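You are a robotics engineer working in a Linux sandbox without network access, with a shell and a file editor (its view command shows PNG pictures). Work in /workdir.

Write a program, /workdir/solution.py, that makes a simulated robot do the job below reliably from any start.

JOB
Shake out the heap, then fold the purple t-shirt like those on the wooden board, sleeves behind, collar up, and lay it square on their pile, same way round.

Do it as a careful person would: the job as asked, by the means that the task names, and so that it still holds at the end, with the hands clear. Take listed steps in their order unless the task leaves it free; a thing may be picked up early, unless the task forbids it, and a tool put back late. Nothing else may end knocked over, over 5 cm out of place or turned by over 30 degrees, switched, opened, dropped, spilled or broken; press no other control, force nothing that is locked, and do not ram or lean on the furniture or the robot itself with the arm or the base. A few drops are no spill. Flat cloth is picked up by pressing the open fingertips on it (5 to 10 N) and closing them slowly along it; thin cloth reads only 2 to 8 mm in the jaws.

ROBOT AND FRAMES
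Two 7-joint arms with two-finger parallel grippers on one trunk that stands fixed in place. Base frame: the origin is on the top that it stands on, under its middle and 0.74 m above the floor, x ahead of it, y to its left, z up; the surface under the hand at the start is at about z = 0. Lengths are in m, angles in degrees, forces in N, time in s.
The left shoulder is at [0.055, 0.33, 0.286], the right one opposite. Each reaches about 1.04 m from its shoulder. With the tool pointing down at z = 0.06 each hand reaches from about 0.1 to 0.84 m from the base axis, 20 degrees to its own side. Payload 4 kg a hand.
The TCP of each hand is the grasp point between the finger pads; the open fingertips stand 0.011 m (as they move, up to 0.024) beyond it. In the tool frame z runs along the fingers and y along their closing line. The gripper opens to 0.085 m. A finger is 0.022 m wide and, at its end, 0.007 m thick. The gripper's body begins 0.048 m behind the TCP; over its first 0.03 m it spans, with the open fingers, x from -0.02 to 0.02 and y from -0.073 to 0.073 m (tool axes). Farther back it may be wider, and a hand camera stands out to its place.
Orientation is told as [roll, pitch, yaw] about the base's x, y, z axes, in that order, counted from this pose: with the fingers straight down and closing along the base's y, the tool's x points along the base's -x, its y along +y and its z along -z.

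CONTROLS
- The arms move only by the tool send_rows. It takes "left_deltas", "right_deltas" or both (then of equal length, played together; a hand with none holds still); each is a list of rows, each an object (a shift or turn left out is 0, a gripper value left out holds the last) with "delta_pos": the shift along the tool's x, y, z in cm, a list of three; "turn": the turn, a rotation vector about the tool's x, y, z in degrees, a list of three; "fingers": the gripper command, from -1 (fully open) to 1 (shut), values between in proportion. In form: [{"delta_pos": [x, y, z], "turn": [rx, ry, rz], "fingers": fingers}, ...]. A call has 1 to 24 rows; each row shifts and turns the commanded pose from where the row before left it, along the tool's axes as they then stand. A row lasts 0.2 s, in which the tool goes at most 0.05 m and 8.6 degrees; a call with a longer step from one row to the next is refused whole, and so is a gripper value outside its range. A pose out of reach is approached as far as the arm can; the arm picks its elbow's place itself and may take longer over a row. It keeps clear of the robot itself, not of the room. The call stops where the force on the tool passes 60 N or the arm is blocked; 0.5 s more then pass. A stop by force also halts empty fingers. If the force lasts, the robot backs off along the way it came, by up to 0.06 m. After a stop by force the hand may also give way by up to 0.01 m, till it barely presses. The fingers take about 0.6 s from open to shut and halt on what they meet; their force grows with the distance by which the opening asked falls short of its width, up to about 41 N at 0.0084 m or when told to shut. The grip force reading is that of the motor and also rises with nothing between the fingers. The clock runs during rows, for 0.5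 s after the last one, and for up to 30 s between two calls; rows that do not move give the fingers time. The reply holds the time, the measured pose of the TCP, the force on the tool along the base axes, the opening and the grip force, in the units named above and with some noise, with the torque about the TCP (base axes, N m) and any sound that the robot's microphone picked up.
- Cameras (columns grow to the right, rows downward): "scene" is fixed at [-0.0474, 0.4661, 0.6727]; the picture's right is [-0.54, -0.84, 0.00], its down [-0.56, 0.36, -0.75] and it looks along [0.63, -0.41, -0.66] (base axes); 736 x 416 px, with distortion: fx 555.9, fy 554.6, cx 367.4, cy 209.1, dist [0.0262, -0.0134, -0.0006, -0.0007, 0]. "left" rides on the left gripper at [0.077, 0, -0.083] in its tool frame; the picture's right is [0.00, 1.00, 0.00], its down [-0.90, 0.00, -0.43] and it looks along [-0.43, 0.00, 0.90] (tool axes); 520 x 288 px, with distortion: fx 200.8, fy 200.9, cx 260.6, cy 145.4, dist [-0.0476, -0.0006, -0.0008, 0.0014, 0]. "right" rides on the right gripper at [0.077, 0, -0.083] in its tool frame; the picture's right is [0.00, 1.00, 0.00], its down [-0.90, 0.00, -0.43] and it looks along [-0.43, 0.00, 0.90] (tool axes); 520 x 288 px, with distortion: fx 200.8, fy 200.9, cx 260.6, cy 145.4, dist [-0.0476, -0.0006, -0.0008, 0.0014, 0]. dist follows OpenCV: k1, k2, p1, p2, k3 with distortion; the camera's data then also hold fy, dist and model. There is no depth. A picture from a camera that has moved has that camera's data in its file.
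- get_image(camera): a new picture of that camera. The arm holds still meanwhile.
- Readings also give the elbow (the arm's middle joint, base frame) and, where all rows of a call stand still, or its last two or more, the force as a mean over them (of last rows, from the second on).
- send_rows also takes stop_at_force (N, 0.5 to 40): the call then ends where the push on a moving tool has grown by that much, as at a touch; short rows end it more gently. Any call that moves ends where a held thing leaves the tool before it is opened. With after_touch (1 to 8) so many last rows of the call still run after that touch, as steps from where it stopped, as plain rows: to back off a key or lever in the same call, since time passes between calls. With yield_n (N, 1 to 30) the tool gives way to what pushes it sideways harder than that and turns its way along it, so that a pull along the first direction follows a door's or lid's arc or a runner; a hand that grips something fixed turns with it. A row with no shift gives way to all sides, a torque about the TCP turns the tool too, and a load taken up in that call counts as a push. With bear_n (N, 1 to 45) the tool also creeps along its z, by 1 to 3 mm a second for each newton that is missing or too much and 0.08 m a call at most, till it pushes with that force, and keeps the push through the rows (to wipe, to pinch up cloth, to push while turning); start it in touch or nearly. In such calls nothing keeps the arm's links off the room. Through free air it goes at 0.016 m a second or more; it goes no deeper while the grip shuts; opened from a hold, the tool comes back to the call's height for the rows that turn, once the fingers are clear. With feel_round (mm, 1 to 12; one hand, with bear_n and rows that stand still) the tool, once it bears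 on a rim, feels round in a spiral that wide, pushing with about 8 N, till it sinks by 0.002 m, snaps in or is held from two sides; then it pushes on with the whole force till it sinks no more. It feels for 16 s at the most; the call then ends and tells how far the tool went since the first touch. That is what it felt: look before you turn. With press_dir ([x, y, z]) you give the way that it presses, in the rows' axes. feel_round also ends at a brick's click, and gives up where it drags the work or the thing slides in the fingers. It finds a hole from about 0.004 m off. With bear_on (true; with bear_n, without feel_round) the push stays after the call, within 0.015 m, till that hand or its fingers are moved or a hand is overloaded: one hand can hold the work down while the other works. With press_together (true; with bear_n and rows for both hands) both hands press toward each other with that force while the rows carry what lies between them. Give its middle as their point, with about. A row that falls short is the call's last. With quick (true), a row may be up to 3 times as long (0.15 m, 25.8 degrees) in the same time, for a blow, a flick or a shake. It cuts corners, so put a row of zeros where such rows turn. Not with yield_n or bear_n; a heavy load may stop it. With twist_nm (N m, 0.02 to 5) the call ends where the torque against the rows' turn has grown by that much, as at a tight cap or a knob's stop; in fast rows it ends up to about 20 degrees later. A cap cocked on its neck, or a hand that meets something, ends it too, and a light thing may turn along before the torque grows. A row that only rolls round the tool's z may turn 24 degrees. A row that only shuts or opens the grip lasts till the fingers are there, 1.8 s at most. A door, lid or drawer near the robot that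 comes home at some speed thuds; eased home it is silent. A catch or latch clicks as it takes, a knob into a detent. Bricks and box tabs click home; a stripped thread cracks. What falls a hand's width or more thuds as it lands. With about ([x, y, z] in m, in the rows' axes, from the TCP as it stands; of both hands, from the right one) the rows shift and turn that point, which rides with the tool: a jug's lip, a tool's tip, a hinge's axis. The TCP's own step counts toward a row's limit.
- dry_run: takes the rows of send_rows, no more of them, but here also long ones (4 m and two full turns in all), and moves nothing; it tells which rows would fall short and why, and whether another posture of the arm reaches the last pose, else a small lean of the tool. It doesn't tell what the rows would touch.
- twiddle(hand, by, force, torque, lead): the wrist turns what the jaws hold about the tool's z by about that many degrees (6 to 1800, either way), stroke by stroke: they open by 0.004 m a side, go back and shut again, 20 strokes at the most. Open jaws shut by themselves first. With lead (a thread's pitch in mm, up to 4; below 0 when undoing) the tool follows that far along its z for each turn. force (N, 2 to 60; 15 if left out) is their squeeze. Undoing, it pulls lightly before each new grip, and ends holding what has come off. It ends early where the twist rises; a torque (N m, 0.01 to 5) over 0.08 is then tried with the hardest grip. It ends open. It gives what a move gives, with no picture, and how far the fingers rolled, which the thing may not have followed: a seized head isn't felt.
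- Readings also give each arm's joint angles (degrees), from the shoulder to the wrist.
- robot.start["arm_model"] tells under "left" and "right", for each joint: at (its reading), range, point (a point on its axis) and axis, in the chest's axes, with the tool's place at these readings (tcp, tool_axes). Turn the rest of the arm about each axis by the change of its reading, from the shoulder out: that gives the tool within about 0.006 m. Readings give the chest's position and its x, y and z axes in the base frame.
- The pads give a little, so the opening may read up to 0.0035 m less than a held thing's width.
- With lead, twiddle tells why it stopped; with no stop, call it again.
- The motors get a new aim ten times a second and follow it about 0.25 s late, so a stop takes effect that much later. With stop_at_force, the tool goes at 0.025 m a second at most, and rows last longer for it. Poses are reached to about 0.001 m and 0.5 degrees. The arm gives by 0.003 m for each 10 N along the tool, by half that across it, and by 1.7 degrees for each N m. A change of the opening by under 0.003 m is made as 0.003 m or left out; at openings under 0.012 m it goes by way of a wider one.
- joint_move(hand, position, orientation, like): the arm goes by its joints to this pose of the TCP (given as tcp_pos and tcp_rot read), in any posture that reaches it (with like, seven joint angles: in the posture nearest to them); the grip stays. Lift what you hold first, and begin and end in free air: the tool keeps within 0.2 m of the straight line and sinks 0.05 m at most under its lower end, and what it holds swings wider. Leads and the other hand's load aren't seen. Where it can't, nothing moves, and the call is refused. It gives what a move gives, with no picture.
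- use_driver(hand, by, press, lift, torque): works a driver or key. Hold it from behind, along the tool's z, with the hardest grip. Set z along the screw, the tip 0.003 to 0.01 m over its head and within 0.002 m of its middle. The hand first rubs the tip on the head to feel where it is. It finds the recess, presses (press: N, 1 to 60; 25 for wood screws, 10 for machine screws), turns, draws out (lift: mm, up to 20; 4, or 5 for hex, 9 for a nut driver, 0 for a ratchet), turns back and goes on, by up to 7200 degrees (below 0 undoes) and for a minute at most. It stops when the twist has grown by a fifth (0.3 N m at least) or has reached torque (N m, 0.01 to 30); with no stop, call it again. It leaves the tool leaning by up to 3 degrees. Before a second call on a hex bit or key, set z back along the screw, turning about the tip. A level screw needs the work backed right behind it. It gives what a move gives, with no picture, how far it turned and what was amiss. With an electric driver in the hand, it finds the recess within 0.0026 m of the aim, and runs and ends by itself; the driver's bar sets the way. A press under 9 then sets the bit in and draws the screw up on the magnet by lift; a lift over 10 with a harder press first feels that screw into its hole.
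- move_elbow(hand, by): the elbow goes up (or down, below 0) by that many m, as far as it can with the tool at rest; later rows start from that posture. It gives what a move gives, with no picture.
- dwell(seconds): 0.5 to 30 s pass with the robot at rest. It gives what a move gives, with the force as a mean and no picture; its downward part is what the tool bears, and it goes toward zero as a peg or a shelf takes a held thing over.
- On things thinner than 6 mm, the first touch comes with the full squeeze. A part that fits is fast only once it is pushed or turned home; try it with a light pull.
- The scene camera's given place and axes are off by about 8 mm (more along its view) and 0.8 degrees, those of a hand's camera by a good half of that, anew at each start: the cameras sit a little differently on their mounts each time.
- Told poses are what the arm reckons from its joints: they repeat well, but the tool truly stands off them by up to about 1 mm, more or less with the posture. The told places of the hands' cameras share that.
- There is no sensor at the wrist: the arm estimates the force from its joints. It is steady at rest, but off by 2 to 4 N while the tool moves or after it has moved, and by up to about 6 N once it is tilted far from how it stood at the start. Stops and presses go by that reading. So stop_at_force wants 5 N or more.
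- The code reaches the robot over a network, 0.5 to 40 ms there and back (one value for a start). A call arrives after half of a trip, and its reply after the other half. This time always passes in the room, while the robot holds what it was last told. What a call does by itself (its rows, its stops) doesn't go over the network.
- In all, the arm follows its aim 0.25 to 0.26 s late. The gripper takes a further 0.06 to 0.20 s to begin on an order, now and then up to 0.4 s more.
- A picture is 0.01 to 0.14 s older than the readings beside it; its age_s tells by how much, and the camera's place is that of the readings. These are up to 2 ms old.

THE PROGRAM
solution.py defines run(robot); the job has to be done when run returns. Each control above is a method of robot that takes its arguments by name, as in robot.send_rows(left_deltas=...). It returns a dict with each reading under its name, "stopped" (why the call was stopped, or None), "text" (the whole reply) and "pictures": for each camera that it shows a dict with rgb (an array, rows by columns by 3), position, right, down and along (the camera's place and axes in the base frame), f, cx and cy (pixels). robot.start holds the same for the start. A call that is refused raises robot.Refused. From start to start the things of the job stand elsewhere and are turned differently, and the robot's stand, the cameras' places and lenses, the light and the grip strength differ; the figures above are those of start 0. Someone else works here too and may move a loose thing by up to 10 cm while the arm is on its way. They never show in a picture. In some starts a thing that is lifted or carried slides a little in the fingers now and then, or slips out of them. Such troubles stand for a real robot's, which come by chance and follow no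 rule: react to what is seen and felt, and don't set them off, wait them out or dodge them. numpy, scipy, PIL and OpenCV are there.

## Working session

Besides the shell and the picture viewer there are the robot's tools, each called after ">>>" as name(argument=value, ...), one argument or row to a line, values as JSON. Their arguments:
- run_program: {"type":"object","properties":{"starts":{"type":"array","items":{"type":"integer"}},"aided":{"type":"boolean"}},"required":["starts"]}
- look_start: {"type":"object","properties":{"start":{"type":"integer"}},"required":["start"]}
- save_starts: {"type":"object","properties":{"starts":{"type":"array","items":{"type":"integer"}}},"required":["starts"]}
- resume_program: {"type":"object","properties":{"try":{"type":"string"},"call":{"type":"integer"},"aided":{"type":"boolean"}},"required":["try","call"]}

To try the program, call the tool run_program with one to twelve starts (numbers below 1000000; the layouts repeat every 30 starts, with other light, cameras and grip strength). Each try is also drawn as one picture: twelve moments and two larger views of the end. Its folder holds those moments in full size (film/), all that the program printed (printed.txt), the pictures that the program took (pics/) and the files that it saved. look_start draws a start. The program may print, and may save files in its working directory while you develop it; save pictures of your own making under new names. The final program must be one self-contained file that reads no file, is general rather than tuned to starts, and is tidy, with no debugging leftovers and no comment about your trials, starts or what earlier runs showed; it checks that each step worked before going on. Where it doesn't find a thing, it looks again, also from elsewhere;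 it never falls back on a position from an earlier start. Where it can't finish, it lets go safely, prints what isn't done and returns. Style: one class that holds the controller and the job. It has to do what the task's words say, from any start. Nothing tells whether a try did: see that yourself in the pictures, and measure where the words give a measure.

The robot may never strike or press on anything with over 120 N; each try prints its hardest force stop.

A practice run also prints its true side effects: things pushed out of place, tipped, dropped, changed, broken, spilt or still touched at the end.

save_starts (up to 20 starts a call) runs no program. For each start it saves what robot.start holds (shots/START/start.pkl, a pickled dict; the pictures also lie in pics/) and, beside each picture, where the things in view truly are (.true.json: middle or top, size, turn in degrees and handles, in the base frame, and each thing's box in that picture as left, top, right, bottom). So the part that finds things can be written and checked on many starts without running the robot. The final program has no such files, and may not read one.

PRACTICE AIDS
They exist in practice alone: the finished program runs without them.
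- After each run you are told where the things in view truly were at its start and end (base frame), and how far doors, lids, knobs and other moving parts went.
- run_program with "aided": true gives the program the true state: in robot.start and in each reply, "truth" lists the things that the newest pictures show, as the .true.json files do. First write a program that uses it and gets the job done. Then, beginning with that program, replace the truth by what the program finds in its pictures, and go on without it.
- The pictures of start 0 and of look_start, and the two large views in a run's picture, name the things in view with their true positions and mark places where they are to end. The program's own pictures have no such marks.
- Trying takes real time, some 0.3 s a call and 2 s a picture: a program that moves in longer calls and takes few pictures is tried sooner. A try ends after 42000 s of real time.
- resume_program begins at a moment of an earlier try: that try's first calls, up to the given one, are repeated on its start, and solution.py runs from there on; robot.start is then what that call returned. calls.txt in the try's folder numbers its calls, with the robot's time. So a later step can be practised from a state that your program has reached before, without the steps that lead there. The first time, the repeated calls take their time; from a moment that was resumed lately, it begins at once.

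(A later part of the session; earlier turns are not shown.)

```bash
cd /workdir; cat src/00_head.py src/10_plan.py
```

```text
"""Shake out a t-shirt, fold it and lay it on the pile, with two arms that stand in a corner.

Places are in the table's frame: the base frame turned so that x points at the right wall and y at
the left wall. Lengths are in m, angles in degrees. A hand's pose is the place of its shut fingertips
and the rotation matrix of the tool.
"""
from collections import namedtuple
from contextlib import suppress

import cv2
import numpy as np
from scipy import linalg, ndimage
from scipy.spatial import KDTree
from scipy.spatial.transform import Rotation

HANDS = ("left", "right")
OTHER = {"left": "right", "right": "left"}
X, Y, UP = np.eye(3)
TOOL_AT_REST = np.diag([-1.0, 1.0, -1.0])
ROW_TIME, MAX_ROWS, FULL_OPENING, TIP = 0.2, 24, 0.085, 0.024
CAMERA_PLACE = np.array([0.077, 0.0, -0.083 - TIP])
CAMERA_ALONG, CAMERA_UP = np.array([-0.43, 0.0, 0.90]), np.array([0.90, 0.0, 0.43])
# Balls (place in the tool frame, radius) that cover the fingers, the gripper and its cameras.
HAND_BALLS = np.array([
    [0, 0, -0.005, 0.018], [0, 0.04, -0.055, 0.026], [0, -0.04, -0.055, 0.026],
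    [0, 0, -0.105, 0.042], [0.077, 0, -0.088, 0.024], [0.06, 0.025, -0.155, 0.026],
    [0.06, -0.025, -0.155, 0.026], [0, 0, -0.17, 0.04], [0, 0, -0.24, 0.04]])
# Capsules (two ends, radius) that cover the robot's camera mast.
MAST = np.array([[0, 0, 0, 0, 0, 0.06, 0.05], [0.03, 0.03, 0.1, -0.06, -0.06, 0.1, 0.035],
                 [0, 0, 0.1, -0.118, -0.118, 0.73, 0.025], [-0.118, -0.118, 0.73, -0.118, -0.118, 0.865, 0.025],
                 [-0.11, -0.052, 0.845, -0.066, -0.096, 0.85, 0.045]])
SHELF_DEPTH, SHELF_HEIGHT, PINBOARD_DEPTH = 0.20, 0.865, 0.015
MARGIN, FREE_KNOTS, JOINT_SPEED = 0.03, 12, 55.0
# Nearer than this to the ends of its joints' ranges, an arm swings its elbow by itself.
JOINT_ROOM = np.array([26, 16, 26, 16, 26, 16, 28])
CELL = 0.002
THINNEST, THICKEST, PILE_TOP = 0.0008, 0.02, 0.047
# The folded shirt's size; the open shirt's length, and how far below the collar its print is.
FOLDED_LENGTH, FOLDED_WIDTH, SHIRT_LENGTH, PRINT_DEPTH = 0.361, 0.284, 0.65, 0.255
# The last fold's way over the pile: offset and height from its end, turn, and the two tolerances.
PILE_LAY = [(-0.04, 0.475, -4, 0.008, 60), (-0.145, 0.37, -7, 0.003, 55), (-0.27, 0.245, -7, 0.002, 55),
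            (-0.16, 0.18, -3, 0.002, 45), (-0.06, 0.1, 0, 0.002, 30), (0, 0.02, 0, 0.0015, 20)]
ROUNDS = 8
# For the hands that look: the camera's place, and the azimuth of the picture's top.
WHOLE_VIEW = {"left": (np.array([0.15, 0.32, 0.55]), -5), "right": (np.array([0.3, 0.08, 0.55]), 95)}
END_VIEW, HEM_VIEW = {"left": (np.array([0.14, 0.29, 0.45]), -5)}, {"left": (np.array([0.13, 0.15, 0.5]), 43)}
# The corners of the table's working space (up to the walls) and of its side with the pile.
WORK_SIDE, PILE_SIDE = ((-0.3, -0.2), (0.9, 0.9)), ((-0.45, -0.95), (0.35, -0.03))

# Where a hand's shut fingertips are to go and how the tool is to stand, with the tolerances of the
# place, of the closing line's azimuth (spin) and slope (tilt), and of the fingers' direction (lean).
# hang is the length of the cloth below the hand; the way to a free goal is the planner's choice.
# beyond is how far an edge that both hands hold straight reaches past this one.
Goal = namedtuple("Goal", "p R shift spin tilt lean hang free beyond",
                  defaults=(0.001, 2.0, 1.0, 2.0, 0.0, False, 0.0))
# A thing seen from above: the places of its cells, its outline (anticlockwise, a point each CELL),
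# which points of the outline are in plain sight, and the cells of paler colours within it.
Shape = namedtuple("Shape", "cells line plain marks")
# A folded shirt: its middle, the way to its collar, its length and its width.
Packet = namedtuple("Packet", "middle up length width")


class Setback(Exception):
    """A step did not work; the job goes on from what is seen next."""


class Miss(Setback):
    """A step did not begin; nothing has changed, so it can be tried again."""


def unit(v):
    v = np.asarray(v, float)
    return v / np.maximum(np.linalg.norm(v, axis=-1, keepdims=True), 1e-12)


def toward(azimuth, elevation=0.0):
    a, e = np.radians([azimuth, elevation])
    return np.array([np.cos(a) * np.cos(e), np.sin(a) * np.cos(e), np.sin(e)])


def azimuth(v):
    return float(np.degrees(np.arctan2(v[1], v[0])))


def at(p, z):
    """The place over p at the height z."""
    return np.array([p[0], p[1], z], float)


def turn(vector):
    """The rotation matrices of rotation vectors in degrees."""
    v = np.asarray(vector, float)
    return Rotation.from_rotvec(v.reshape(-1, 3), degrees=True).as_matrix().reshape(v.shape + (3,))


def turn_of(R):
    """The rotation vectors in degrees of rotation matrices."""
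    w = np.stack([R[..., 2, 1] - R[..., 1, 2], R[..., 0, 2] - R[..., 2, 0],
                  R[..., 1, 0] - R[..., 0, 1]], -1) / 2
    cosine = (R[..., 0, 0] + R[..., 1, 1] + R[..., 2, 2] - 1) / 2
    return unit(w) * np.degrees(np.arctan2(np.linalg.norm(w, axis=-1), cosine))[..., None]


def frame(z, x):
    """The rotation with this z axis and its x axis as near to x as may be."""
    z = unit(z)
    x = unit(x - z * np.dot(x, z))
    return np.stack([x, np.cross(z, x), z], 1)


def down(camera_side, lean=0.0, lean_to=0.0):
    """The tool pointing down, its camera toward an azimuth, the fingers leant toward another."""
    return turn(lean * toward(lean_to - 90)) @ frame(-UP, toward(camera_side))


def looking(place, target, picture_up):
    """The pose that sets a hand's camera at a place and aims it at a target."""
    place = np.asarray(place, float)
    R = frame(target - place, picture_up) @ frame(CAMERA_ALONG, CAMERA_UP).T
    return place - R @ CAMERA_PLACE, R


def tip_setback(opening):
    """How far the fingertips draw back along the tool as they open."""
    return 0.057 * (1 - np.sqrt(1 - ((opening / 2 - 0.0062) / 0.057) ** 2))


def below(values, limit):
    return np.maximum(limit - values, 0)


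def crowding(gaps, comfort):
    """The fault of gaps: slight below the comfortable width, grave below the margin."""
    return below(gaps, MARGIN) / 0.007 + below(gaps, comfort) / 0.08


def project(picture, points):
    """The pixels of points; those that the camera cannot see land far outside the picture."""
    d = np.asarray(points, float) - picture["position"]
    depth = d @ picture["along"]
    x, y = (d @ picture[k] / np.maximum(depth, 1e-3) for k in ("right", "down"))
    k1, k2, p1, p2, k3 = picture["dist"]
    r2 = x * x + y * y
    gain = 1 + r2 * (k1 + r2 * (k2 + r2 * k3))
    u = picture["f"] * (x * gain + 2 * p1 * x * y + p2 * (r2 + 2 * x * x)) + picture["cx"]
    v = picture["fy"] * (y * gain + p1 * (r2 + 2 * y * y) + 2 * p2 * x * y) + picture["cy"]
    widest = 1.6 * (picture["cx"] ** 2 + picture["cy"] ** 2) / picture["f"] ** 2
    return np.where(((depth < 0.01) | (r2 > widest))[..., None], -1e4, np.stack([u, v], -1))


def rays(picture, pixels):
    pixels = np.asarray(pixels, float)
    K = np.array([[picture["f"], 0, picture["cx"]], [0, picture["fy"], picture["cy"]], [0, 0, 1]])
    n = cv2.undistortPoints(pixels.reshape(-1, 1, 2), K, np.array(picture["dist"], float))
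    n = n.reshape(pixels.shape)
    return unit(n[..., :1] * picture["right"] + n[..., 1:] * picture["down"] + picture["along"])


def on_level(picture, pixels, z):
    """Where the rays of pixels meet the level plane at the height z."""
    d = rays(picture, pixels)
    return picture["position"] + d * ((z - picture["position"][2]) / d[..., 2])[..., None]


def sample(picture, values, points):
    """Per-pixel values as seen at a 2D array of points; NaN outside the picture."""
    uv = project(picture, points).astype(np.float32)
    return cv2.remap(values.astype(np.float32), uv[..., 0], uv[..., 1], cv2.INTER_LINEAR,
                     borderValue=(np.nan,) * 4)


def purple(picture):
    r, g, b = cv2.split(cv2.GaussianBlur(picture["rgb"].astype(np.float32), (0, 0), 0.8) + 4)
    return (b > 1.13 * g) & (b > 0.93 * r) & (r > 0.98 * g) & (b > 22)


def pink(picture):
    r, g, b = cv2.split(cv2.GaussianBlur(picture["rgb"].astype(np.float32), (0, 0), 0.8) + 4)
    return (r > 1.2 * g) & (b > 0.88 * g) & (b < 0.97 * r) & (g > 60)


def resampled(line, step):
    arc = np.r_[0, np.cumsum(np.linalg.norm(np.diff(line, axis=0), axis=1))]
    return np.stack([np.interp(np.arange(0, arc[-1], step), arc, column) for column in line.T], 1)


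def subdivided(path, parts):
    """A path without its first point, each of its steps cut in parts."""
    return np.linspace(path[:-1], path[1:], parts + 1, axis=1)[:, 1:].reshape(-1, path.shape[1])


def later(tracks, count):
    """Tracks without their first knots."""
    return [{key: values[count:] for key, values in track.items()} for track in tracks]


def disc(radius):
    return cv2.getStructuringElement(cv2.MORPH_ELLIPSE, (2 * int(radius / CELL) + 1,) * 2)


def left_of(v):
    return np.cross(UP, v)


class ShirtFolder:
    """The controller of both arms and the job."""

    def __init__(self, robot):
        self.robot = robot
        self.reading = robot.start
        self.random = np.random.default_rng(0)
        self.to_table = np.eye(3)
        self.mount_errors = {hand: self.mount_error(hand) for hand in HANDS}
        self.free = {hand: self.free_pixels(hand) for hand in HANDS}
        self.to_table, self.walls = self.find_corner()
        self.arms = {hand: self.arm_model(hand) for hand in HANDS}
        self.aim = {hand: self.pose(hand) for hand in HANDS}
        self.floor = 0.17
        self.route = None
        self.holders = set()
        self.sleeve_side = None
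        self.leeway = 1.0

    # ---------------------------------------------------------------- kinematics

    def arm_model(self, hand):
        start = self.robot.start
        model = start["arm_model"][hand]
        axes = np.array(start["chest axes"]) @ self.to_table.T
        origin = self.to_table @ start["chest position"]
        axis = unit(model["axis"] @ axes)
        tool = np.array(model["tool_axes"]) @ axes
        return dict(at=np.array(model["at"]), range=np.array(model["range"]), axis=axis,
                    cross=np.array([np.cross(np.eye(3), a) for a in axis]),
                    point=model["point"] @ axes + origin, tool=frame(tool[2], tool[0]),
                    tip=model["tcp"] @ axes + origin + TIP * tool[2])

    def forward(self, hand, q):
        """For n postures: the fingertips, the tool's axes, the joints' points and the Jacobian."""
        arm, n = self.arms[hand], len(q)
        angle = np.radians(q - arm["at"])[:, :, None, None]
        K = arm["cross"]
        turns = np.eye(3) + np.sin(angle) * K + (1 - np.cos(angle)) * (K @ K)
        R, shift = np.tile(np.eye(3), (n, 1, 1)), np.zeros((n, 3))
        points, axes = np.empty((2, n, 7, 3))
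        for i in range(7):
            points[:, i], axes[:, i] = R @ arm["point"][i] + shift, R @ arm["axis"][i]
            R = R @ turns[:, i]
            shift = points[:, i] - R @ arm["point"][i]
        tip = R @ arm["tip"] + shift
        return tip, R @ arm["tool"], points, np.dstack([np.cross(axes, tip[:, None] - points), axes])

    def follow(self, hand, q, p, R, turning, steps):
        """Postures near q that come close to poses; turning weighs the rotation against the place."""
        limits = self.arms[hand]["range"]
        weight = np.repeat([1.0, turning], 3)
        for _ in range(steps):
            tip, tool, _, J = self.forward(hand, q)
            error = np.hstack([p - tip, np.radians(turn_of(R @ tool.transpose(0, 2, 1)))]) * weight
            J = J * weight
            gram = J.transpose(0, 2, 1) @ J + 2e-4 * np.eye(6)
            dq = np.degrees(J @ np.linalg.solve(gram, error[..., None]))[..., 0]
            q = q + dq * np.minimum(1, 30 / (np.abs(dq).max(1, keepdims=True) + 1e-9))
            q = np.clip(q, limits[:, 0] + 3, limits[:, 1] - 3)
        return q

    @staticmethod
    def ball_gaps(a, b):
        """The gap from each ball (place, radius) of a to the nearest one of b, in n scenes."""
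        square = ((a[..., :3] ** 2).sum(-1)[:, :, None] + (b[..., :3] ** 2).sum(-1)[:, None]
                  - 2 * a[..., :3] @ b[..., :3].transpose(0, 2, 1))
        return (np.sqrt(np.abs(square)) - b[:, None, :, 3]).min(2) - a[..., 3]

    @staticmethod
    def post_gaps(balls):
        """The gaps of balls to the camera mast between the arms."""
        start, run = MAST[:, :3], MAST[:, 3:6] - MAST[:, :3]
        offset = balls[:, :, None, :3] - start
        share = np.clip((offset * run).sum(-1) / (run * run).sum(-1), 0, 1)
        gaps = np.linalg.norm(offset - share[..., None] * run, axis=-1) - MAST[:, 6]
        return gaps.min(2) - balls[..., 3]

    def arm_terms(self, hand, q, track):
        """For n postures and their goals: weighted faults, the flaw (over 1: unfit), the balls that
        cover the arm, and the joint motion that only swings the elbow."""
        tip, tool, points, J = self.forward(hand, q)
        shoulder, elbow, wrist = points[:, 1], points[:, 3], points[:, 5]
        centres = [shoulder * [1, 1, k] for k in (0.2, 0.45, 0.72)]
        centres += [shoulder + (elbow - shoulder) * k for k in (0, 0.2, 0.4, 0.6, 0.8)]
        centres += [elbow + J[:, 3, 3:] * k for k in (-0.02, 0.02)]
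        centres += [elbow + (wrist - elbow) * k for k in (0.25, 0.5, 0.75, 1)]
        gripper = tip[:, None] + (HAND_BALLS[:, :3] - TIP * UP) @ tool.transpose(0, 2, 1)
        radii = np.r_[[0.05] * 3, 0.06, [0.05] * 4, [0.06] * 2, [0.045] * 4, HAND_BALLS[:, 3]]
        balls = np.dstack([np.hstack([np.stack(centres, 1), gripper]), np.tile(radii, (len(q), 1))])
        x, y, z, r = np.moveaxis(balls[:, 4:], 2, 0)
        shelf = np.hypot(below(x, self.walls[0] - SHELF_DEPTH), below(z, SHELF_HEIGHT))
        pinboard = PINBOARD_DEPTH * np.clip(z / 0.1 - 1, 0, 1)
        gaps = np.hstack([np.minimum(shelf, self.walls[0] - x - pinboard) - r, self.walls[1] - y - r,
                          self.post_gaps(balls[:, 4:]), np.delete(z - r, 10, 1) + 0.015,
                          self.ball_gaps(balls[:, 13:], balls[:, :7]) - 0.01])
        limits = self.arms[hand]["range"]
        ends = np.minimum(q - limits[:, 0], limits[:, 1] - q)
        swing = np.stack([(-1) ** i * np.linalg.det(np.delete(J, i, 1)) for i in range(7)], 1)
        sines, cosines = np.sin(np.radians(q)), np.cos(np.radians(q))
        faults = np.hstack([
            (tip - track["p"]) * track["p_weight"],
            ((tool - track["R"])[:, :, 1:] * track["R_weight"]).reshape(-1, 6),
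            crowding(gaps, 0.07), below(ends, JOINT_ROOM) / 3 + below(ends, 40) / 25,
            q[:, 2:3] / 75 + (q[:, 2:3] / 105) ** 5, q[:, 4:5] / 75, below(q[:, 5:6], 25) / 30,
            below(z - r, track["floor"] - 0.04) / 0.01,
            below(-tool[:, 2, 2:], -0.1) * (track["hang"] > 0) / 0.08,
            below(np.hypot(sines[:, [1, 5, 1]], np.c_[cosines[:, [2, 4]], sines[:, 5]]), 0.65) / 0.06,
            below(q[:, 3:4], 38) / 4])
        flaw = np.maximum(np.abs(faults[:, :9]).max(1) / 3.5,
                          below(np.minimum(gaps.min(1), ends.min(1) / 500), MARGIN) / (MARGIN - 0.006))
        return faults, flaw, balls, unit(swing)

    def pair_terms(self, left, right, tracks):
        """Weighted faults of the arms' balls against each other and the cloth, and the flaw."""
        gaps = self.ball_gaps(left[:, 4:], right[:, 4:])
        columns = np.hstack([self.ball_gaps(left[:, 8:], right[:, :4]),
                             self.ball_gaps(right[:, 8:], left[:, :4])])
        gaps = np.hstack([gaps, columns])
        hangs, beyond = ([track[key] for track in tracks] for key in ("hang", "beyond"))
        a = np.where(hangs[0] > 0, left[:, 14, :3], right[:, 14, :3])
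        b = np.where(hangs[1] > 0, right[:, 14, :3], a)
        edge, hang = unit(b - a), np.maximum(*hangs)
        a, b = a - edge * beyond[0], b + edge * beyond[1]
        cloth = np.stack([a + (b - a) * across - UP * (0.1 + below(0.1, hang) * depth)
                          for across in (0, 0.25, 0.5, 0.75, 1) for depth in (0.05, 0.35, 0.7, 1)], 1)
        cloth = np.dstack([cloth[..., :2], np.maximum(cloth[..., 2], 0), cloth[..., 0] * 0 + 0.04])
        brush = np.minimum(self.ball_gaps(cloth, np.hstack([left[:, :14], right[:, :14]])),
                           self.post_gaps(cloth))
        stretch = (np.linalg.norm(left[:, 14, :3] - right[:, 14, :3], axis=1, keepdims=True)
                   - np.linalg.norm(tracks[0]["p"] - tracks[1]["p"], axis=1, keepdims=True))
        square = np.stack([UP / 0.05 + 0 * edge] + [unit(arm[:, i, :3] - arm[:, j, :3]) / 0.2
                          for arm in (left, right) for i, j in ((15, 16), (14, 17))], 1)
        faults = np.hstack([crowding(gaps - 0.01, 0.11), below(brush, 0.02) * (hang > 0) / 0.015,
                            np.maximum(stretch / 0.002, -stretch / 0.015) * (np.minimum(*hangs) > 0),
                            (square @ edge[..., None])[..., 0] * (beyond[0] > 0)])
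        return faults, below(gaps.min(1), MARGIN) / (MARGIN - 0.006)

    # ---------------------------------------------------------------- planning

    def tracks(self, stages):
        """Each hand's goals spread over knots, and the number of knots in each stage.

        A hand without a goal in a stage goes where it must to make room for the other; a hand that
        holds cloth takes the nearer of the two rolls that give its goal's closing line.
        """
        lasts = {hand: Goal(*self.aim[hand], None) for hand in HANDS}
        knots, counts = {hand: [] for hand in HANDS}, []
        for stage in stages:
            count = max(FREE_KNOTS if goal.free else int(np.linalg.norm(goal.p - lasts[h].p) / 0.045) + 1
                        for h, goal in stage.items())
            counts.append(count)
            for hand in HANDS:
                last, goal = lasts[hand], stage.get(hand)
                if goal is None:
                    goal = last._replace(shift=1e3, spin=1e6, tilt=1e6, lean=1e6, hang=0.0, free=True, beyond=0.0)
                if goal.hang and goal.R[:, 0] @ last.R[:, 0] < 0:
                    goal = goal._replace(R=goal.R * [-1, -1, 1])
                before = goal if last.shift is None or goal.free else last
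                ends = [np.r_[np.ones(3) * g.shift, np.radians([g.spin, g.spin, g.tilt] + [g.lean] * 3)]
                        for g in (before, goal)]
                rotation = Rotation.from_matrix(goal.R @ last.R.T).as_rotvec(degrees=True)
                for share in np.arange(1, count + 1) / count:
                    between = goal.free and (share < 1 or hand not in stage)
                    weight = (not between) / (ends[0] + (ends[1] - ends[0]) * share)
                    height = self.aim[hand][0][2] + 0.04 * len(knots[hand])
                    knots[hand].append(dict(
                        p=last.p + (goal.p - last.p) * share, R=turn(rotation * share) @ last.R,
                        p_weight=weight[:3], R_weight=weight[3:].reshape(2, 3).T, hang=[goal.hang],
                        beyond=[goal.beyond],
                        floor=[min(self.floor, height) * between], free=[goal.free],
                        slack=[min(goal.spin, goal.lean, goal.tilt), goal.spin, goal.lean]))
                lasts[hand] = goal
        return [{key: np.array([knot[key] for knot in knots[hand]]) for key in knots[hand][0]}
                for hand in HANDS], counts

    def guesses(self, hand, track, counts, may_flip, n=48):
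        """n rough joint paths along a track, and for each whether the tool is rolled half a turn."""
        rnd, q = self.random, np.tile(self.joints(hand), (n, 1))
        flip = np.where(may_flip & (rnd.random(n) < 0.5), -1, 1)
        roll = np.stack([flip, flip, np.ones(n)], 1)[:, None]
        noise = rnd.normal(0, 1, (n, 3)) * rnd.random((n, 1))
        path = []
        for end, count in zip(np.cumsum(counts), counts):
            tilt, spin, lean = np.minimum(track["slack"][end - 1], 50)
            offset = turn(noise * [(tilt + lean) / 2, (tilt + lean) / 2, spin])
            if not track["p_weight"][end - 1].any():
                path += [q] * count
            elif track["free"][end - 1, 0]:
                seeds = q + rnd.normal(0, 1, (n, 7)) * rnd.uniform(0, 70, (n, 1))
                seeds[::2, [2, 4]] *= 0.25
                goal = self.follow(hand, seeds, track["p"][end - 1],
                                   offset @ track["R"][end - 1] * roll, 0.3, 16)
                bow = rnd.normal(0, 1, (n, 7)) * rnd.uniform(0, 20, (n, 1))
                path += [q + (goal - q) * s + bow * np.sin(np.pi * s)
                         for s in np.arange(1, count + 1) / count]
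            else:
                for k in range(end - count, end):
                    q = self.follow(hand, q, track["p"][k], offset @ track["R"][k] * roll,
                                    0.3 / (1 + tilt / 8), 2)
                    path.append(q)
            q = path[-1]
        return np.stack(path, 1), roll

    def path_terms(self, Q, tracks):
        """For n paths (n, knots, 14): the faults and flaws at each knot, and the elbows' swings."""
        n, count = Q.shape[:2]
        tracks = [{k: np.concatenate([v] * n) for k, v in track.items()} for track in tracks]
        q = Q.reshape(-1, 2, 7)
        faults, flaws, balls, swings = zip(*[self.arm_terms(hand, q[:, i], tracks[i])
                                             for i, hand in enumerate(HANDS)])
        pair, flaw = self.pair_terms(*balls, tracks)
        return (np.hstack([*faults, pair]).reshape(n, count, -1),
                np.max([*flaws, flaw], 0).reshape(n, count), np.stack(swings, 1).reshape(n, count, 2, 7))

    def refine(self, Q, tracks, slip=12.0):
        """Bend a path till it meets its goals, keeps clear, and needs no swing of the elbows.

        Rows only steer the tool, and the arm follows them with the least joint motion; so only a
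        path without such swings is the one that the arm takes. Gives the path, its cost and flaw.
        """
        count, now = len(Q), np.hstack([self.joints(hand) for hand in HANDS])
        steps = np.eye(count) - np.eye(count, k=-1)
        smooth = steps.T @ steps / 14 ** 2 + np.diff(steps, axis=0).T @ np.diff(steps, axis=0) / 12 ** 2
        smooth = np.kron(smooth, np.diag(np.tile([1, 1, 1, 1, 0.8, 0.8, 0.5], 2)))
        nudges = np.vstack([np.zeros(14), 0.02 * np.eye(14)])[:, None]
        knot, arm = np.arange(count)[:, None], np.arange(2)

        def measure(Q, faults, swings, slip):
            step = (steps @ (Q - now)).reshape(count, 2, 7)
            mean = (swings + np.vstack([swings[:1], swings[:-1]])) / 2
            drift, offset = (mean * step).sum(2), (Q - now).ravel()
            cost = (faults ** 2).sum() + (drift ** 2).sum() / slip ** 2 + offset @ smooth @ offset
            return cost, step, mean, drift

        for _ in range(40):
            slip = max(0.2, slip * 0.7)
            faults, _, swings = self.path_terms(Q + nudges, tracks)
            cost, step, mean, drift = measure(Q, faults[0], swings[0], slip)
            J = (faults[1:] - faults[0]).transpose(1, 0, 2) / 0.02
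            bend = (swings[1:] - swings[0]) / 0.02
            D = np.zeros((count, 2, count, 2, 7))
            for lag, sign in ((1, -1), (0, 1)):
                there = np.maximum(knot[:, 0] - lag, 0)
                part = np.einsum("ajkai,kai->kaj", bend.reshape(2, 7, count, 2, 7)[:, :, there], step)
                D[knot, arm, there[:, None], arm] += part / 2 + sign * mean * (knot >= lag)[..., None]
            D = D.reshape(2 * count, -1) / slip
            H = smooth + D.T @ D + linalg.block_diag(*(J @ J.transpose(0, 2, 1)))
            g = (smooth @ (Q - now).ravel() + D.T @ drift.ravel() / slip
                 + (J @ faults[0][..., None]).ravel())
            bands = np.array([np.pad(np.diagonal(H, -k), (0, k)) for k in range(min(42, len(H)))])
            trials = []
            for damping in (0.002, 0.02, 0.2, 2, 20):
                damped = np.vstack([bands[0] + damping, bands[1:]])
                trials.append(Q - linalg.solveh_banded(damped, g, lower=True).reshape(Q.shape))
            faults, flaws, swings = self.path_terms(np.array(trials), tracks)
            results = [measure(t, f, s, slip) for t, f, s in zip(trials, faults, swings)]
            best = int(np.argmin([result[0] for result in results]))
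            Q, gain = trials[best], 1 - results[best][0] / cost
            if slip == 0.2 and gain < 0.012:
                break
        return Q, results[best][0], self.rehearse(Q, tracks)

    def rehearse(self, Q, tracks):
        """The worst flaw on the paths that the arms take if their tools follow Q."""
        taken = []
        for hand, path in zip(HANDS, np.hsplit(Q, 2)):
            q = self.joints(hand)[None]
            poses = self.forward(hand, subdivided(np.vstack([q, path]), 3))
            taken.append([q := self.follow(hand, q, p, R, 0.3, 2) for p, R in zip(*poses[:2])])
        taken = np.dstack(taken)[:, 0]
        tracks = [{key: np.repeat(values, 3, 0) for key, values in track.items()} for track in tracks]
        for track in tracks:
            for key in ("p_weight", "R_weight"):
                track[key][np.arange(len(taken)) % 3 < 2] = 0
        return max(self.path_terms(taken[None], tracks)[1][0, 2:].max(), np.abs(taken[2::3] - Q).max() / 12)

    def plan(self, stages, flips=(), attempts=8):
        """Set the route: a joint path of both arms through stages (goals for one hand or both).

        The hands among flips may stand rolled by half a turn against their goals.
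        """
        tracks, counts = self.tracks(stages)
        choices = []
        for hand, track in zip(HANDS, tracks):
            Q, roll = self.guesses(hand, track, counts, hand in flips)
            many = {k: np.concatenate([v] * len(Q)) for k, v in track.items()}
            many["R"] = (track["R"] * roll[:, None]).reshape(-1, 3, 3)
            faults, _, balls, _ = self.arm_terms(hand, Q.reshape(-1, 7), many)
            faults, balls = faults.reshape(len(Q), -1), balls.reshape(len(Q), len(Q[0]), -1, 4)
            moves = np.diff(Q, axis=1, prepend=np.tile(self.joints(hand), (len(Q), 1, 1)))
            cost = 4 * np.log1p(faults ** 2 / 4).sum(1) + (moves ** 2).sum((1, 2)) / 14 ** 2
            choices.append([(cost[i], Q[i], {**track, "R": track["R"] * roll[i]}, balls[i])
                            for i in np.argsort(cost)[:attempts]])
        pairs = [(a, b) for a in choices[0] for b in choices[1]]
        costs = [a[0] + b[0] + 4 * np.log1p(self.pair_terms(a[3], b[3], tracks)[0] ** 2 / 4).sum()
                 for a, b in pairs]
        costs, results = np.reshape(costs, (attempts, attempts)), []
        while len(results) < attempts:
            i, j = np.unravel_index(costs.argmin(), costs.shape)
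            a, b = choices[0][i], choices[1][j]
            Q, cost, flaw = self.refine(np.hstack([a[1], b[1]]), [a[2], b[2]])
            twisted = np.clip(np.abs(Q[-1, [2, 9]]).max() / 150, 0.6, 0.9)
            results.append((max(flaw, twisted), cost, Q, [a[2], b[2]]))
            costs[i] *= 2
            costs[:, j] *= 2
            flaw, cost, Q, tracks = min(results, key=lambda result: result[:2])
            if flaw < 0.6 + 0.04 * len(results):
                break
        if flaw > 1:
            raise Miss("there is no room for a move")
        self.route = Q, tracks, counts
```

```bash
cd /workdir; cat src/20_move.py src/30_see.py
```

```text
    # ---------------------------------------------------------------- motion

    def joints(self, hand):
        return np.array(self.reading[hand + "_joint angles"], float)

    def pose(self, hand):
        R = Rotation.from_euler("xyz", self.reading[hand + "_tcp_rot"], degrees=True).as_matrix()
        R = self.to_table @ R @ TOOL_AT_REST
        return self.to_table @ self.reading[hand + "_tcp_pos"] + TIP * R[:, 2], R

    def holds(self, hand, least=THINNEST):
        return least < self.reading[hand + "_grip_width"] < THICKEST

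    def send(self, rows, openings=None, **options):
        """Send one pose a row for each hand, with openings (one, or one a row). True if all ran."""
        for first in range(0, len(next(iter(rows.values()))), MAX_ROWS):
            deltas = {}
            for hand, poses in rows.items():
                deltas[hand + "_deltas"] = chunk = []
                for i, (p, R) in list(enumerate(poses))[first:first + MAX_ROWS]:
                    p0, R0 = self.aim[hand]
                    shift = p - p0 - TIP * (R - R0)[:, 2]
                    chunk.append({"delta_pos": (100 * R0.T @ shift).tolist(),
                                  "turn": turn_of(R0.T @ R).tolist()})
                    if openings and hand in openings:
                        opening = np.broadcast_to(openings[hand], len(poses))[i]
                        chunk[-1]["fingers"] = float(np.clip(1 - 2 * opening / FULL_OPENING, -1, 1))
                    self.aim[hand] = p, R
            try:
                self.reading = self.robot.send_rows(**deltas, **options)
            except self.robot.Refused as refusal:
                self.reading = {**self.reading, "stopped": str(refusal)}
            if self.reading["stopped"] or "out of reach" in self.reading["text"]:
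                self.aim.update({hand: self.pose(hand) for hand in rows})
                return False
        return True

    def check(self, all_ran):
        if not all_ran:
            raise Setback("a move was cut short: %s" % (self.reading["stopped"] or "out of reach"))
        if not all(self.holds(hand) for hand in self.holders):
            raise Setback("the shirt has slipped")

    def move(self, poses, speed=0.22, spin=40.0, ease=0.0, least=0.0, openings=None):
        """Take hands through poses in step; ease is the time to get up to speed, least each leg's."""
        knots = {h: [self.aim[h]] + list(path) for h, path in poses.items()}
        legs = {h: [(b[0] - a[0], turn_of(b[1] @ a[1].T)) for a, b in zip(path, path[1:])]
                for h, path in knots.items()}
        lasts = np.max([[max(np.linalg.norm(d) / speed, np.linalg.norm(w) / spin, 1e-4)
                         for d, w in path] for path in legs.values()], 0)
        lasts = np.maximum(lasts, least)
        times = np.r_[0, np.cumsum(lasts)]
        pace = np.convolve(np.ones(int(np.ceil(times[-1] / ROW_TIME))),
                           np.ones(1 + int(round(ease / ROW_TIME))))
        rows = {h: [] for h in poses}
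        for time in np.cumsum(pace) / pace.sum() * times[-1]:
            k = min(np.searchsorted(times, time) - 1, len(lasts) - 1)
            share = (time - times[k]) / lasts[k]
            for h in poses:
                (p, R), (d, w) = knots[h][k], legs[h][k]
                rows[h].append((p + d * share, turn(w * share) @ R))
        self.check(self.send(rows, openings, **({"quick": True} if speed > 0.225 or spin > 42 else {})))

    def play(self, stages=None, speed=0.35, spin=80.0, ease=0.2, openings=None):
        """Run the next stages of the route (or all), mending it where the arms have strayed."""
        Q, tracks, counts = self.route
        left = sum(counts[:stages])
        while left:
            now = np.hstack([self.joints(hand) for hand in HANDS])
            if self.rehearse(Q, tracks) > 0.9:
                Q, _, flaw = self.refine(Q, tracks, 3.0)
                if flaw > 1.15:
                    raise (Setback if self.holders else Miss)("the arms have strayed from their way")
            dense = np.vstack([now, subdivided(np.vstack([now, Q[:left]]), 2)])
            poses = {hand: self.forward(hand, q)[:2] for hand, q in zip(HANDS, np.hsplit(dense, 2))}
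            lasts = [np.abs(np.diff(dense, axis=0)).max(1) / JOINT_SPEED]
            for P, R in poses.values():
                lasts += [np.linalg.norm(np.diff(P, axis=0), axis=1) / speed,
                          np.linalg.norm(turn_of(R[1:] @ R[:-1].transpose(0, 2, 1)), axis=1) / spin]
            lasts = np.max(lasts, 0)
            calls = np.ceil(lasts.sum() / (MAX_ROWS * ROW_TIME - ease - 0.7))
            count = np.abs(lasts.cumsum()[1::2] - lasts.sum() / calls).argmin() + 1
            self.move({hand: list(zip(P, R))[1:2 * count + 1] for hand, (P, R) in poses.items()},
                      speed, spin, ease, lasts[:2 * count], openings)
            Q, tracks, left = Q[count:], later(tracks, count), left - count
        self.route = Q, tracks, counts[stages:]

    def skip(self):
        """Strike the next stage off the route, and give the posture at its end."""
        Q, tracks, (count, *counts) = self.route
        self.route = Q[count:], later(tracks, count), counts
        return Q[count - 1]

    def shake(self, times):
        """Run the next stage of the route quickly to and fro, and at last to its end."""
        now = np.hstack([self.joints(hand) for hand in HANDS])
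        path = now + (self.skip() - now) * np.array([0.5, 1, 0.5, 0] * times + [0.4, 0.8, 1])[:, None]
        self.check(self.send({hand: list(zip(*self.forward(hand, q)[:2]))
                              for hand, q in zip(HANDS, np.hsplit(path, 2))}, quick=True))

    def go(self, *stages, flips=(), **options):
        self.plan(stages, flips)
        self.play(**options)

    def keep(self, hand):
        """The goal of a hand that holds cloth about where it is."""
        return Goal(*self.aim[hand], 0.02, 30, 30, 30, self.aim[hand][0][2])

    def feel(self, hand, opening):
        """Lower the open fingertips till they touch, and give the place under the cloth there."""
        p, R = self.aim[hand]
        self.send({hand: [(at(p, z), R) for z in np.linspace(p[2], -0.005, 9)[1:]]}, stop_at_force=7)
        return self.pose(hand)[0] - R[:, 2] * tip_setback(opening) - 0.004 * UP

    def pinch(self, places, opening):
        """Press the open fingertips of hands down on places, and shut them slowly along the cloth."""
        widths = opening * np.array([1, 1, 1, 1, 1, 0.75, 0.5, 0.25, 0, 0, 0])
        rises = np.r_[0.018, 0.01, np.zeros(9)]
        poses = {}
        for hand, place in places.items():
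            R = self.aim[hand][1]
            R = frame(np.cross(R[:, 0], at(R[:, 1], 0)), np.cross(at(R[:, 1], 0), R[:, 2]))
            lowest = place + (0.001 + 0.009 * abs(R[2, 0])) * UP
            poses[hand] = [(lowest + rise * UP + R[:, 2] * tip_setback(w), R @ turn(0.7 * (i % 2) * UP))
                           for i, (rise, w) in enumerate(zip(rises, np.r_[opening, widths[:-1]]))]
        self.send(poses, {hand: widths for hand in places})

    def let_go(self, hands, opening=0.03):
        self.holders -= set(hands)
        self.send({hand: [(self.aim[hand][0] + 2e-4 * (i % 2) * UP, self.aim[hand][1]) for i in range(3)]
                   for hand in hands}, {hand: opening for hand in hands})

    def draw_back(self, hands, way=0 * UP):
        """Let go, slide the fingers out from under the cloth and lift them."""
        self.let_go(hands, 0.025)
        with suppress(Setback):
            self.move({hand: [(self.aim[hand][0] + way + rise * UP, self.aim[hand][1])
                              for rise in (0.005, 0.07)] for hand in hands}, 0.15)

    # ---------------------------------------------------------------- vision

    def mount_error(self, hand):
        """How far a hand's camera sits off its told place, from where it sees the open fingers."""
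        picture, (tip, R) = self.robot.start["pictures"][hand], self.pose(hand)
        shade = np.log(cv2.GaussianBlur(picture["rgb"].max(2).astype(np.float32), (0, 0), 1) + 10)

        def rim(grown):
            half, end = 0.011 + grown, -0.013 + grown
            points = [(x, 0.0436, z) for x in (-half, half) for z in np.linspace(-0.046, -0.017, 8)]
            points += [(x, 0.0436, end) for x in np.linspace(-0.006, 0.006, 8)]
            points += [(0.011, y, end) for y in np.linspace(0.0445, 0.049, 4)]
            return tip + np.vstack([points, np.multiply(points, [1, -1, 1])]) @ R.T

        axes, error = np.array([picture[k] for k in ("right", "down", "along")]), np.zeros(3)
        for step, n in ((0.002, 9), (0.0004, 5)):
            trials = error + step * np.mgrid[-n:n + 1, -n:n + 1, -n:n + 1].reshape(3, -1).T
            outside, inside = (sample(picture, shade, rim(grown) - (trials @ axes)[:, None])
                               for grown in (0.0012, -0.0012))
            error = trials[np.nansum(np.clip(outside - inside, -0.3, 0.3), 1).argmax()]
        return error

    def free_pixels(self, hand):
        """The pixels of a hand's camera that the open fingers do not cover."""
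        picture, (tip, R) = self.picture(hand, self.robot.start), self.pose(hand)
        ways = rays(picture, np.dstack(np.indices(picture["rgb"].shape[:2])[::-1])) @ R
        origin, free = (picture["position"] - tip) @ R, True
        for x in np.linspace(-0.012, 0.02, 9):
            _, y, z = np.moveaxis(origin + ways * (x - origin[0]) / np.minimum(ways[..., :1], -1e-3), 2, 0)
            finger = (z < -0.011 - 5 * below(0.012, x)) & (abs(y) > 0.041) & (abs(y) < 0.049 - 0.3 * z)
            free &= ~finger & (z > -0.07)
        return free

    def picture(self, hand, reply=None):
        """A picture of a hand's camera, with the camera's true place and its axes in the table's frame."""
        picture = (reply or self.robot.get_image(camera=hand))["pictures"][hand]
        axes = {k: self.to_table @ picture[k] for k in ("right", "down", "along")}
        position = self.to_table @ picture["position"] + self.mount_errors[hand] @ list(axes.values())
        return {**picture, **axes, "position": position, "hand": hand}

    def find_corner(self):
        """The table's frame and the walls, from where the wood's colour ends in two lines."""
        pictures = [self.picture(hand, self.robot.start) for hand in HANDS]
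        warmth = []
        for picture in pictures:
            rgb = cv2.GaussianBlur(picture["rgb"].astype(np.float32), (0, 0), 1) + 2
            hidden = ndimage.binary_dilation(purple(picture) | (rgb.max(2) < 55), iterations=4)
            warmth.append(np.where(hidden, np.nan, np.log(rgb[..., 0] / rgb[..., 2])))
        across, along = np.arange(0.25, 0.9, 0.002), np.arange(-0.35, 0.9, 0.006)
        found = []
        for angle in np.arange(33.0, 58.0):
            axes, edges = turn(angle * UP), []
            for normal, side in (axes[:2], axes[1::-1]):
                points = across[:, None, None] * normal + along[:, None] * side
                maps = [sample(p, w, points) for p, w in zip(pictures, warmth)]
                drop = sum(np.clip(np.nan_to_num(m[:-6] - m[6:]), -0.15, 0.15).sum(1) for m in maps)
                edges.append((drop.max(), across[3 + drop.argmax()]))
            found.append((edges[0][0] + edges[1][0], angle, edges[0][1], edges[1][1]))
        _, angle, *walls = max(found)
        return turn(angle * UP), np.array(walls)

    def shape(self, pictures, colour=purple, z=0.003, area=WORK_SIDE):
        """The largest patch of a colour, seen as lying at a height within an area, or None.
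        Where pictures overlap, the nearer camera counts."""
        low, high = area[0], np.minimum(area[1], self.walls)
        x, y = np.meshgrid(np.arange(low[0], high[0], CELL), np.arange(low[1], high[1], CELL))
        places = np.dstack([x, y, np.full_like(x, z)])
        layers = [np.dstack([colour(p), p["rgb"][..., 1], self.free[p["hand"]]]) for p in pictures]
        votes, green, voters = np.moveaxis(sum(
            np.nan_to_num(sample(p, values * values[..., 2:], places))
            / np.linalg.norm(places - p["position"], axis=2, keepdims=True) ** 8
            for p, values in zip(pictures, layers)), 2, 0)
        coloured, green = ndimage.gaussian_filter(votes / (voters + 1e-6), 1) > 0.5, green / (voters + 1e-6)
        labels, count = ndimage.label(cv2.morphologyEx(coloured.astype(np.uint8), cv2.MORPH_CLOSE, disc(0.008)))
        sizes = np.bincount(labels.ravel())[1:]
        if count == 0 or sizes.max() * CELL ** 2 < 0.002:
            return None
        mask = ndimage.binary_fill_holes(labels == sizes.argmax() + 1)
        cells = max(cv2.findContours(mask.astype(np.uint8), cv2.RETR_EXTERNAL, cv2.CHAIN_APPROX_NONE)[0],
                    key=len)[::-1, 0]
        line = ndimage.gaussian_filter1d(places[cells[:, 1], cells[:, 0]], 1.5, axis=0, mode="wrap")
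        line = resampled(np.vstack([line, line[:1]]), CELL)
        hidden = ndimage.binary_dilation(voters == 0, iterations=3, border_value=1)
        i, j = np.round((line[:, :2] - low) / CELL).astype(int).T
        pale = ~coloured & ~hidden & (green > np.median(green[mask]))
        return Shape(places[mask], line, ~hidden[j, i], places[pale & ndimage.binary_erosion(mask, iterations=10)])

    def seen_close(self, hand, place, shape):
        """A place on the shirt, set right by what the hand sees of the outline from just above it."""
        close = self.shape([self.picture(hand)], z=shape.line[0, 2], area=(place[:2] - 0.15, place[:2] + 0.15))
        near = close and close.line[close.plain & (np.linalg.norm(close.line - place, axis=1) < 0.07)]
        if close and len(near) > 15:
            shifts = 0.0015 * np.mgrid[-13:14, -13:14, 0:1].reshape(3, -1).T
            gaps = np.minimum(KDTree(shape.line).query(near - shifts[:, None])[0], 0.01).mean(1)
            best = (gaps + 0.04 * np.linalg.norm(shifts, axis=1)).argmin()
            if gaps[best] < 0.007:
                return place + shifts[best]
        raise Miss("the shirt is not where it was seen")

    @staticmethod
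    def bends(shape, reach):
        """At each point of an outline: how far it turns within reach, and the way out of the shape."""
        n = int(reach / CELL)
        before = unit(shape.line - np.roll(shape.line, n, 0))
        after = unit(np.roll(shape.line, -n, 0) - shape.line)
        angle = np.degrees(np.arctan2(np.cross(before, after)[:, 2], (before * after).sum(1)))
        return angle, -left_of(unit(before + after))

    def find_hem(self, shape):
        """The corners, each with its way out, of a near straight edge toward the robot that is as
        long as the hem; or None."""
        angle, outward = self.bends(shape, 0.04)
        a, b = ((shape.line @ toward(way) + angle / 4000).argmax() for way in (183, 272))
        edge = np.roll(shape.line, -a, 0)[:(b - a) % len(angle) + 1] - shape.line[a]
        if (0.39 < np.linalg.norm(edge[-1]) < 0.51 and np.abs(edge @ left_of(unit(edge[-1]))).max() < 0.065
                and all(35 < angle[i] < 130 and shape.plain[i] for i in (a, b))):
            return [(shape.line[i], outward[i]) for i in (a, b)]
        return None

    @staticmethod
    def edge(shape, p, way):
        """Where a line from p leaves a shape for good."""
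        spokes = shape.line - p
        near = np.abs(spokes @ left_of(way)) < 0.012
        if not near.any():
            raise Setback("the shirt does not lie as it was laid")
        return p + way * (spokes[near] @ way).max()

    @staticmethod
    def find_print(shape, up):
        """The middle of the print across the shirt's chest and its way up (near to up), or None."""
        if len(shape.marks) * CELL ** 2 < 0.0025:
            return None
        across = np.linalg.eigh(np.cov(shape.marks.T))[1][:, -1]
        return at(shape.marks.mean(0), 0), left_of(across) * np.sign(left_of(across) @ up)

    def find_tip(self, shape, way=None):
        """The end that sticks out most (or farthest one way), and its way out."""
        angle, outward = self.bends(shape, 0.05)
        spokes = shape.line - shape.cells.mean(0)
        score = angle / 4000 + (np.linalg.norm(spokes, axis=1) if way is None else spokes @ way)
        i = np.where(shape.plain & (shape.line[:, :2] < self.walls - 0.05).all(1), score, -9).argmax()
        return shape.line[i], outward[i]

    @staticmethod
    def measure_packet(shape):
        """The rectangle round a folded shirt; the collar is at the end whose corners are cut off."""
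        line = shape.line
        axes = [toward(a) for a in np.arange(0, 180, 0.25)]
        up = min(axes, key=lambda u: np.ptp(line @ u) * np.ptp(line @ left_of(u)) * (1 + 0.01 * np.ptp(line @ left_of(u))))
        along, across = line @ up, line @ left_of(up)
        middle = up * (along.max() + along.min()) / 2 + left_of(up) * (across.max() + across.min()) / 2
        if (shape.cells.mean(0) - middle - 0.002 * X) @ up > 0:
            up = -up
        return Packet(at(middle, line[0, 2]), up, np.ptp(along), np.ptp(across))
```

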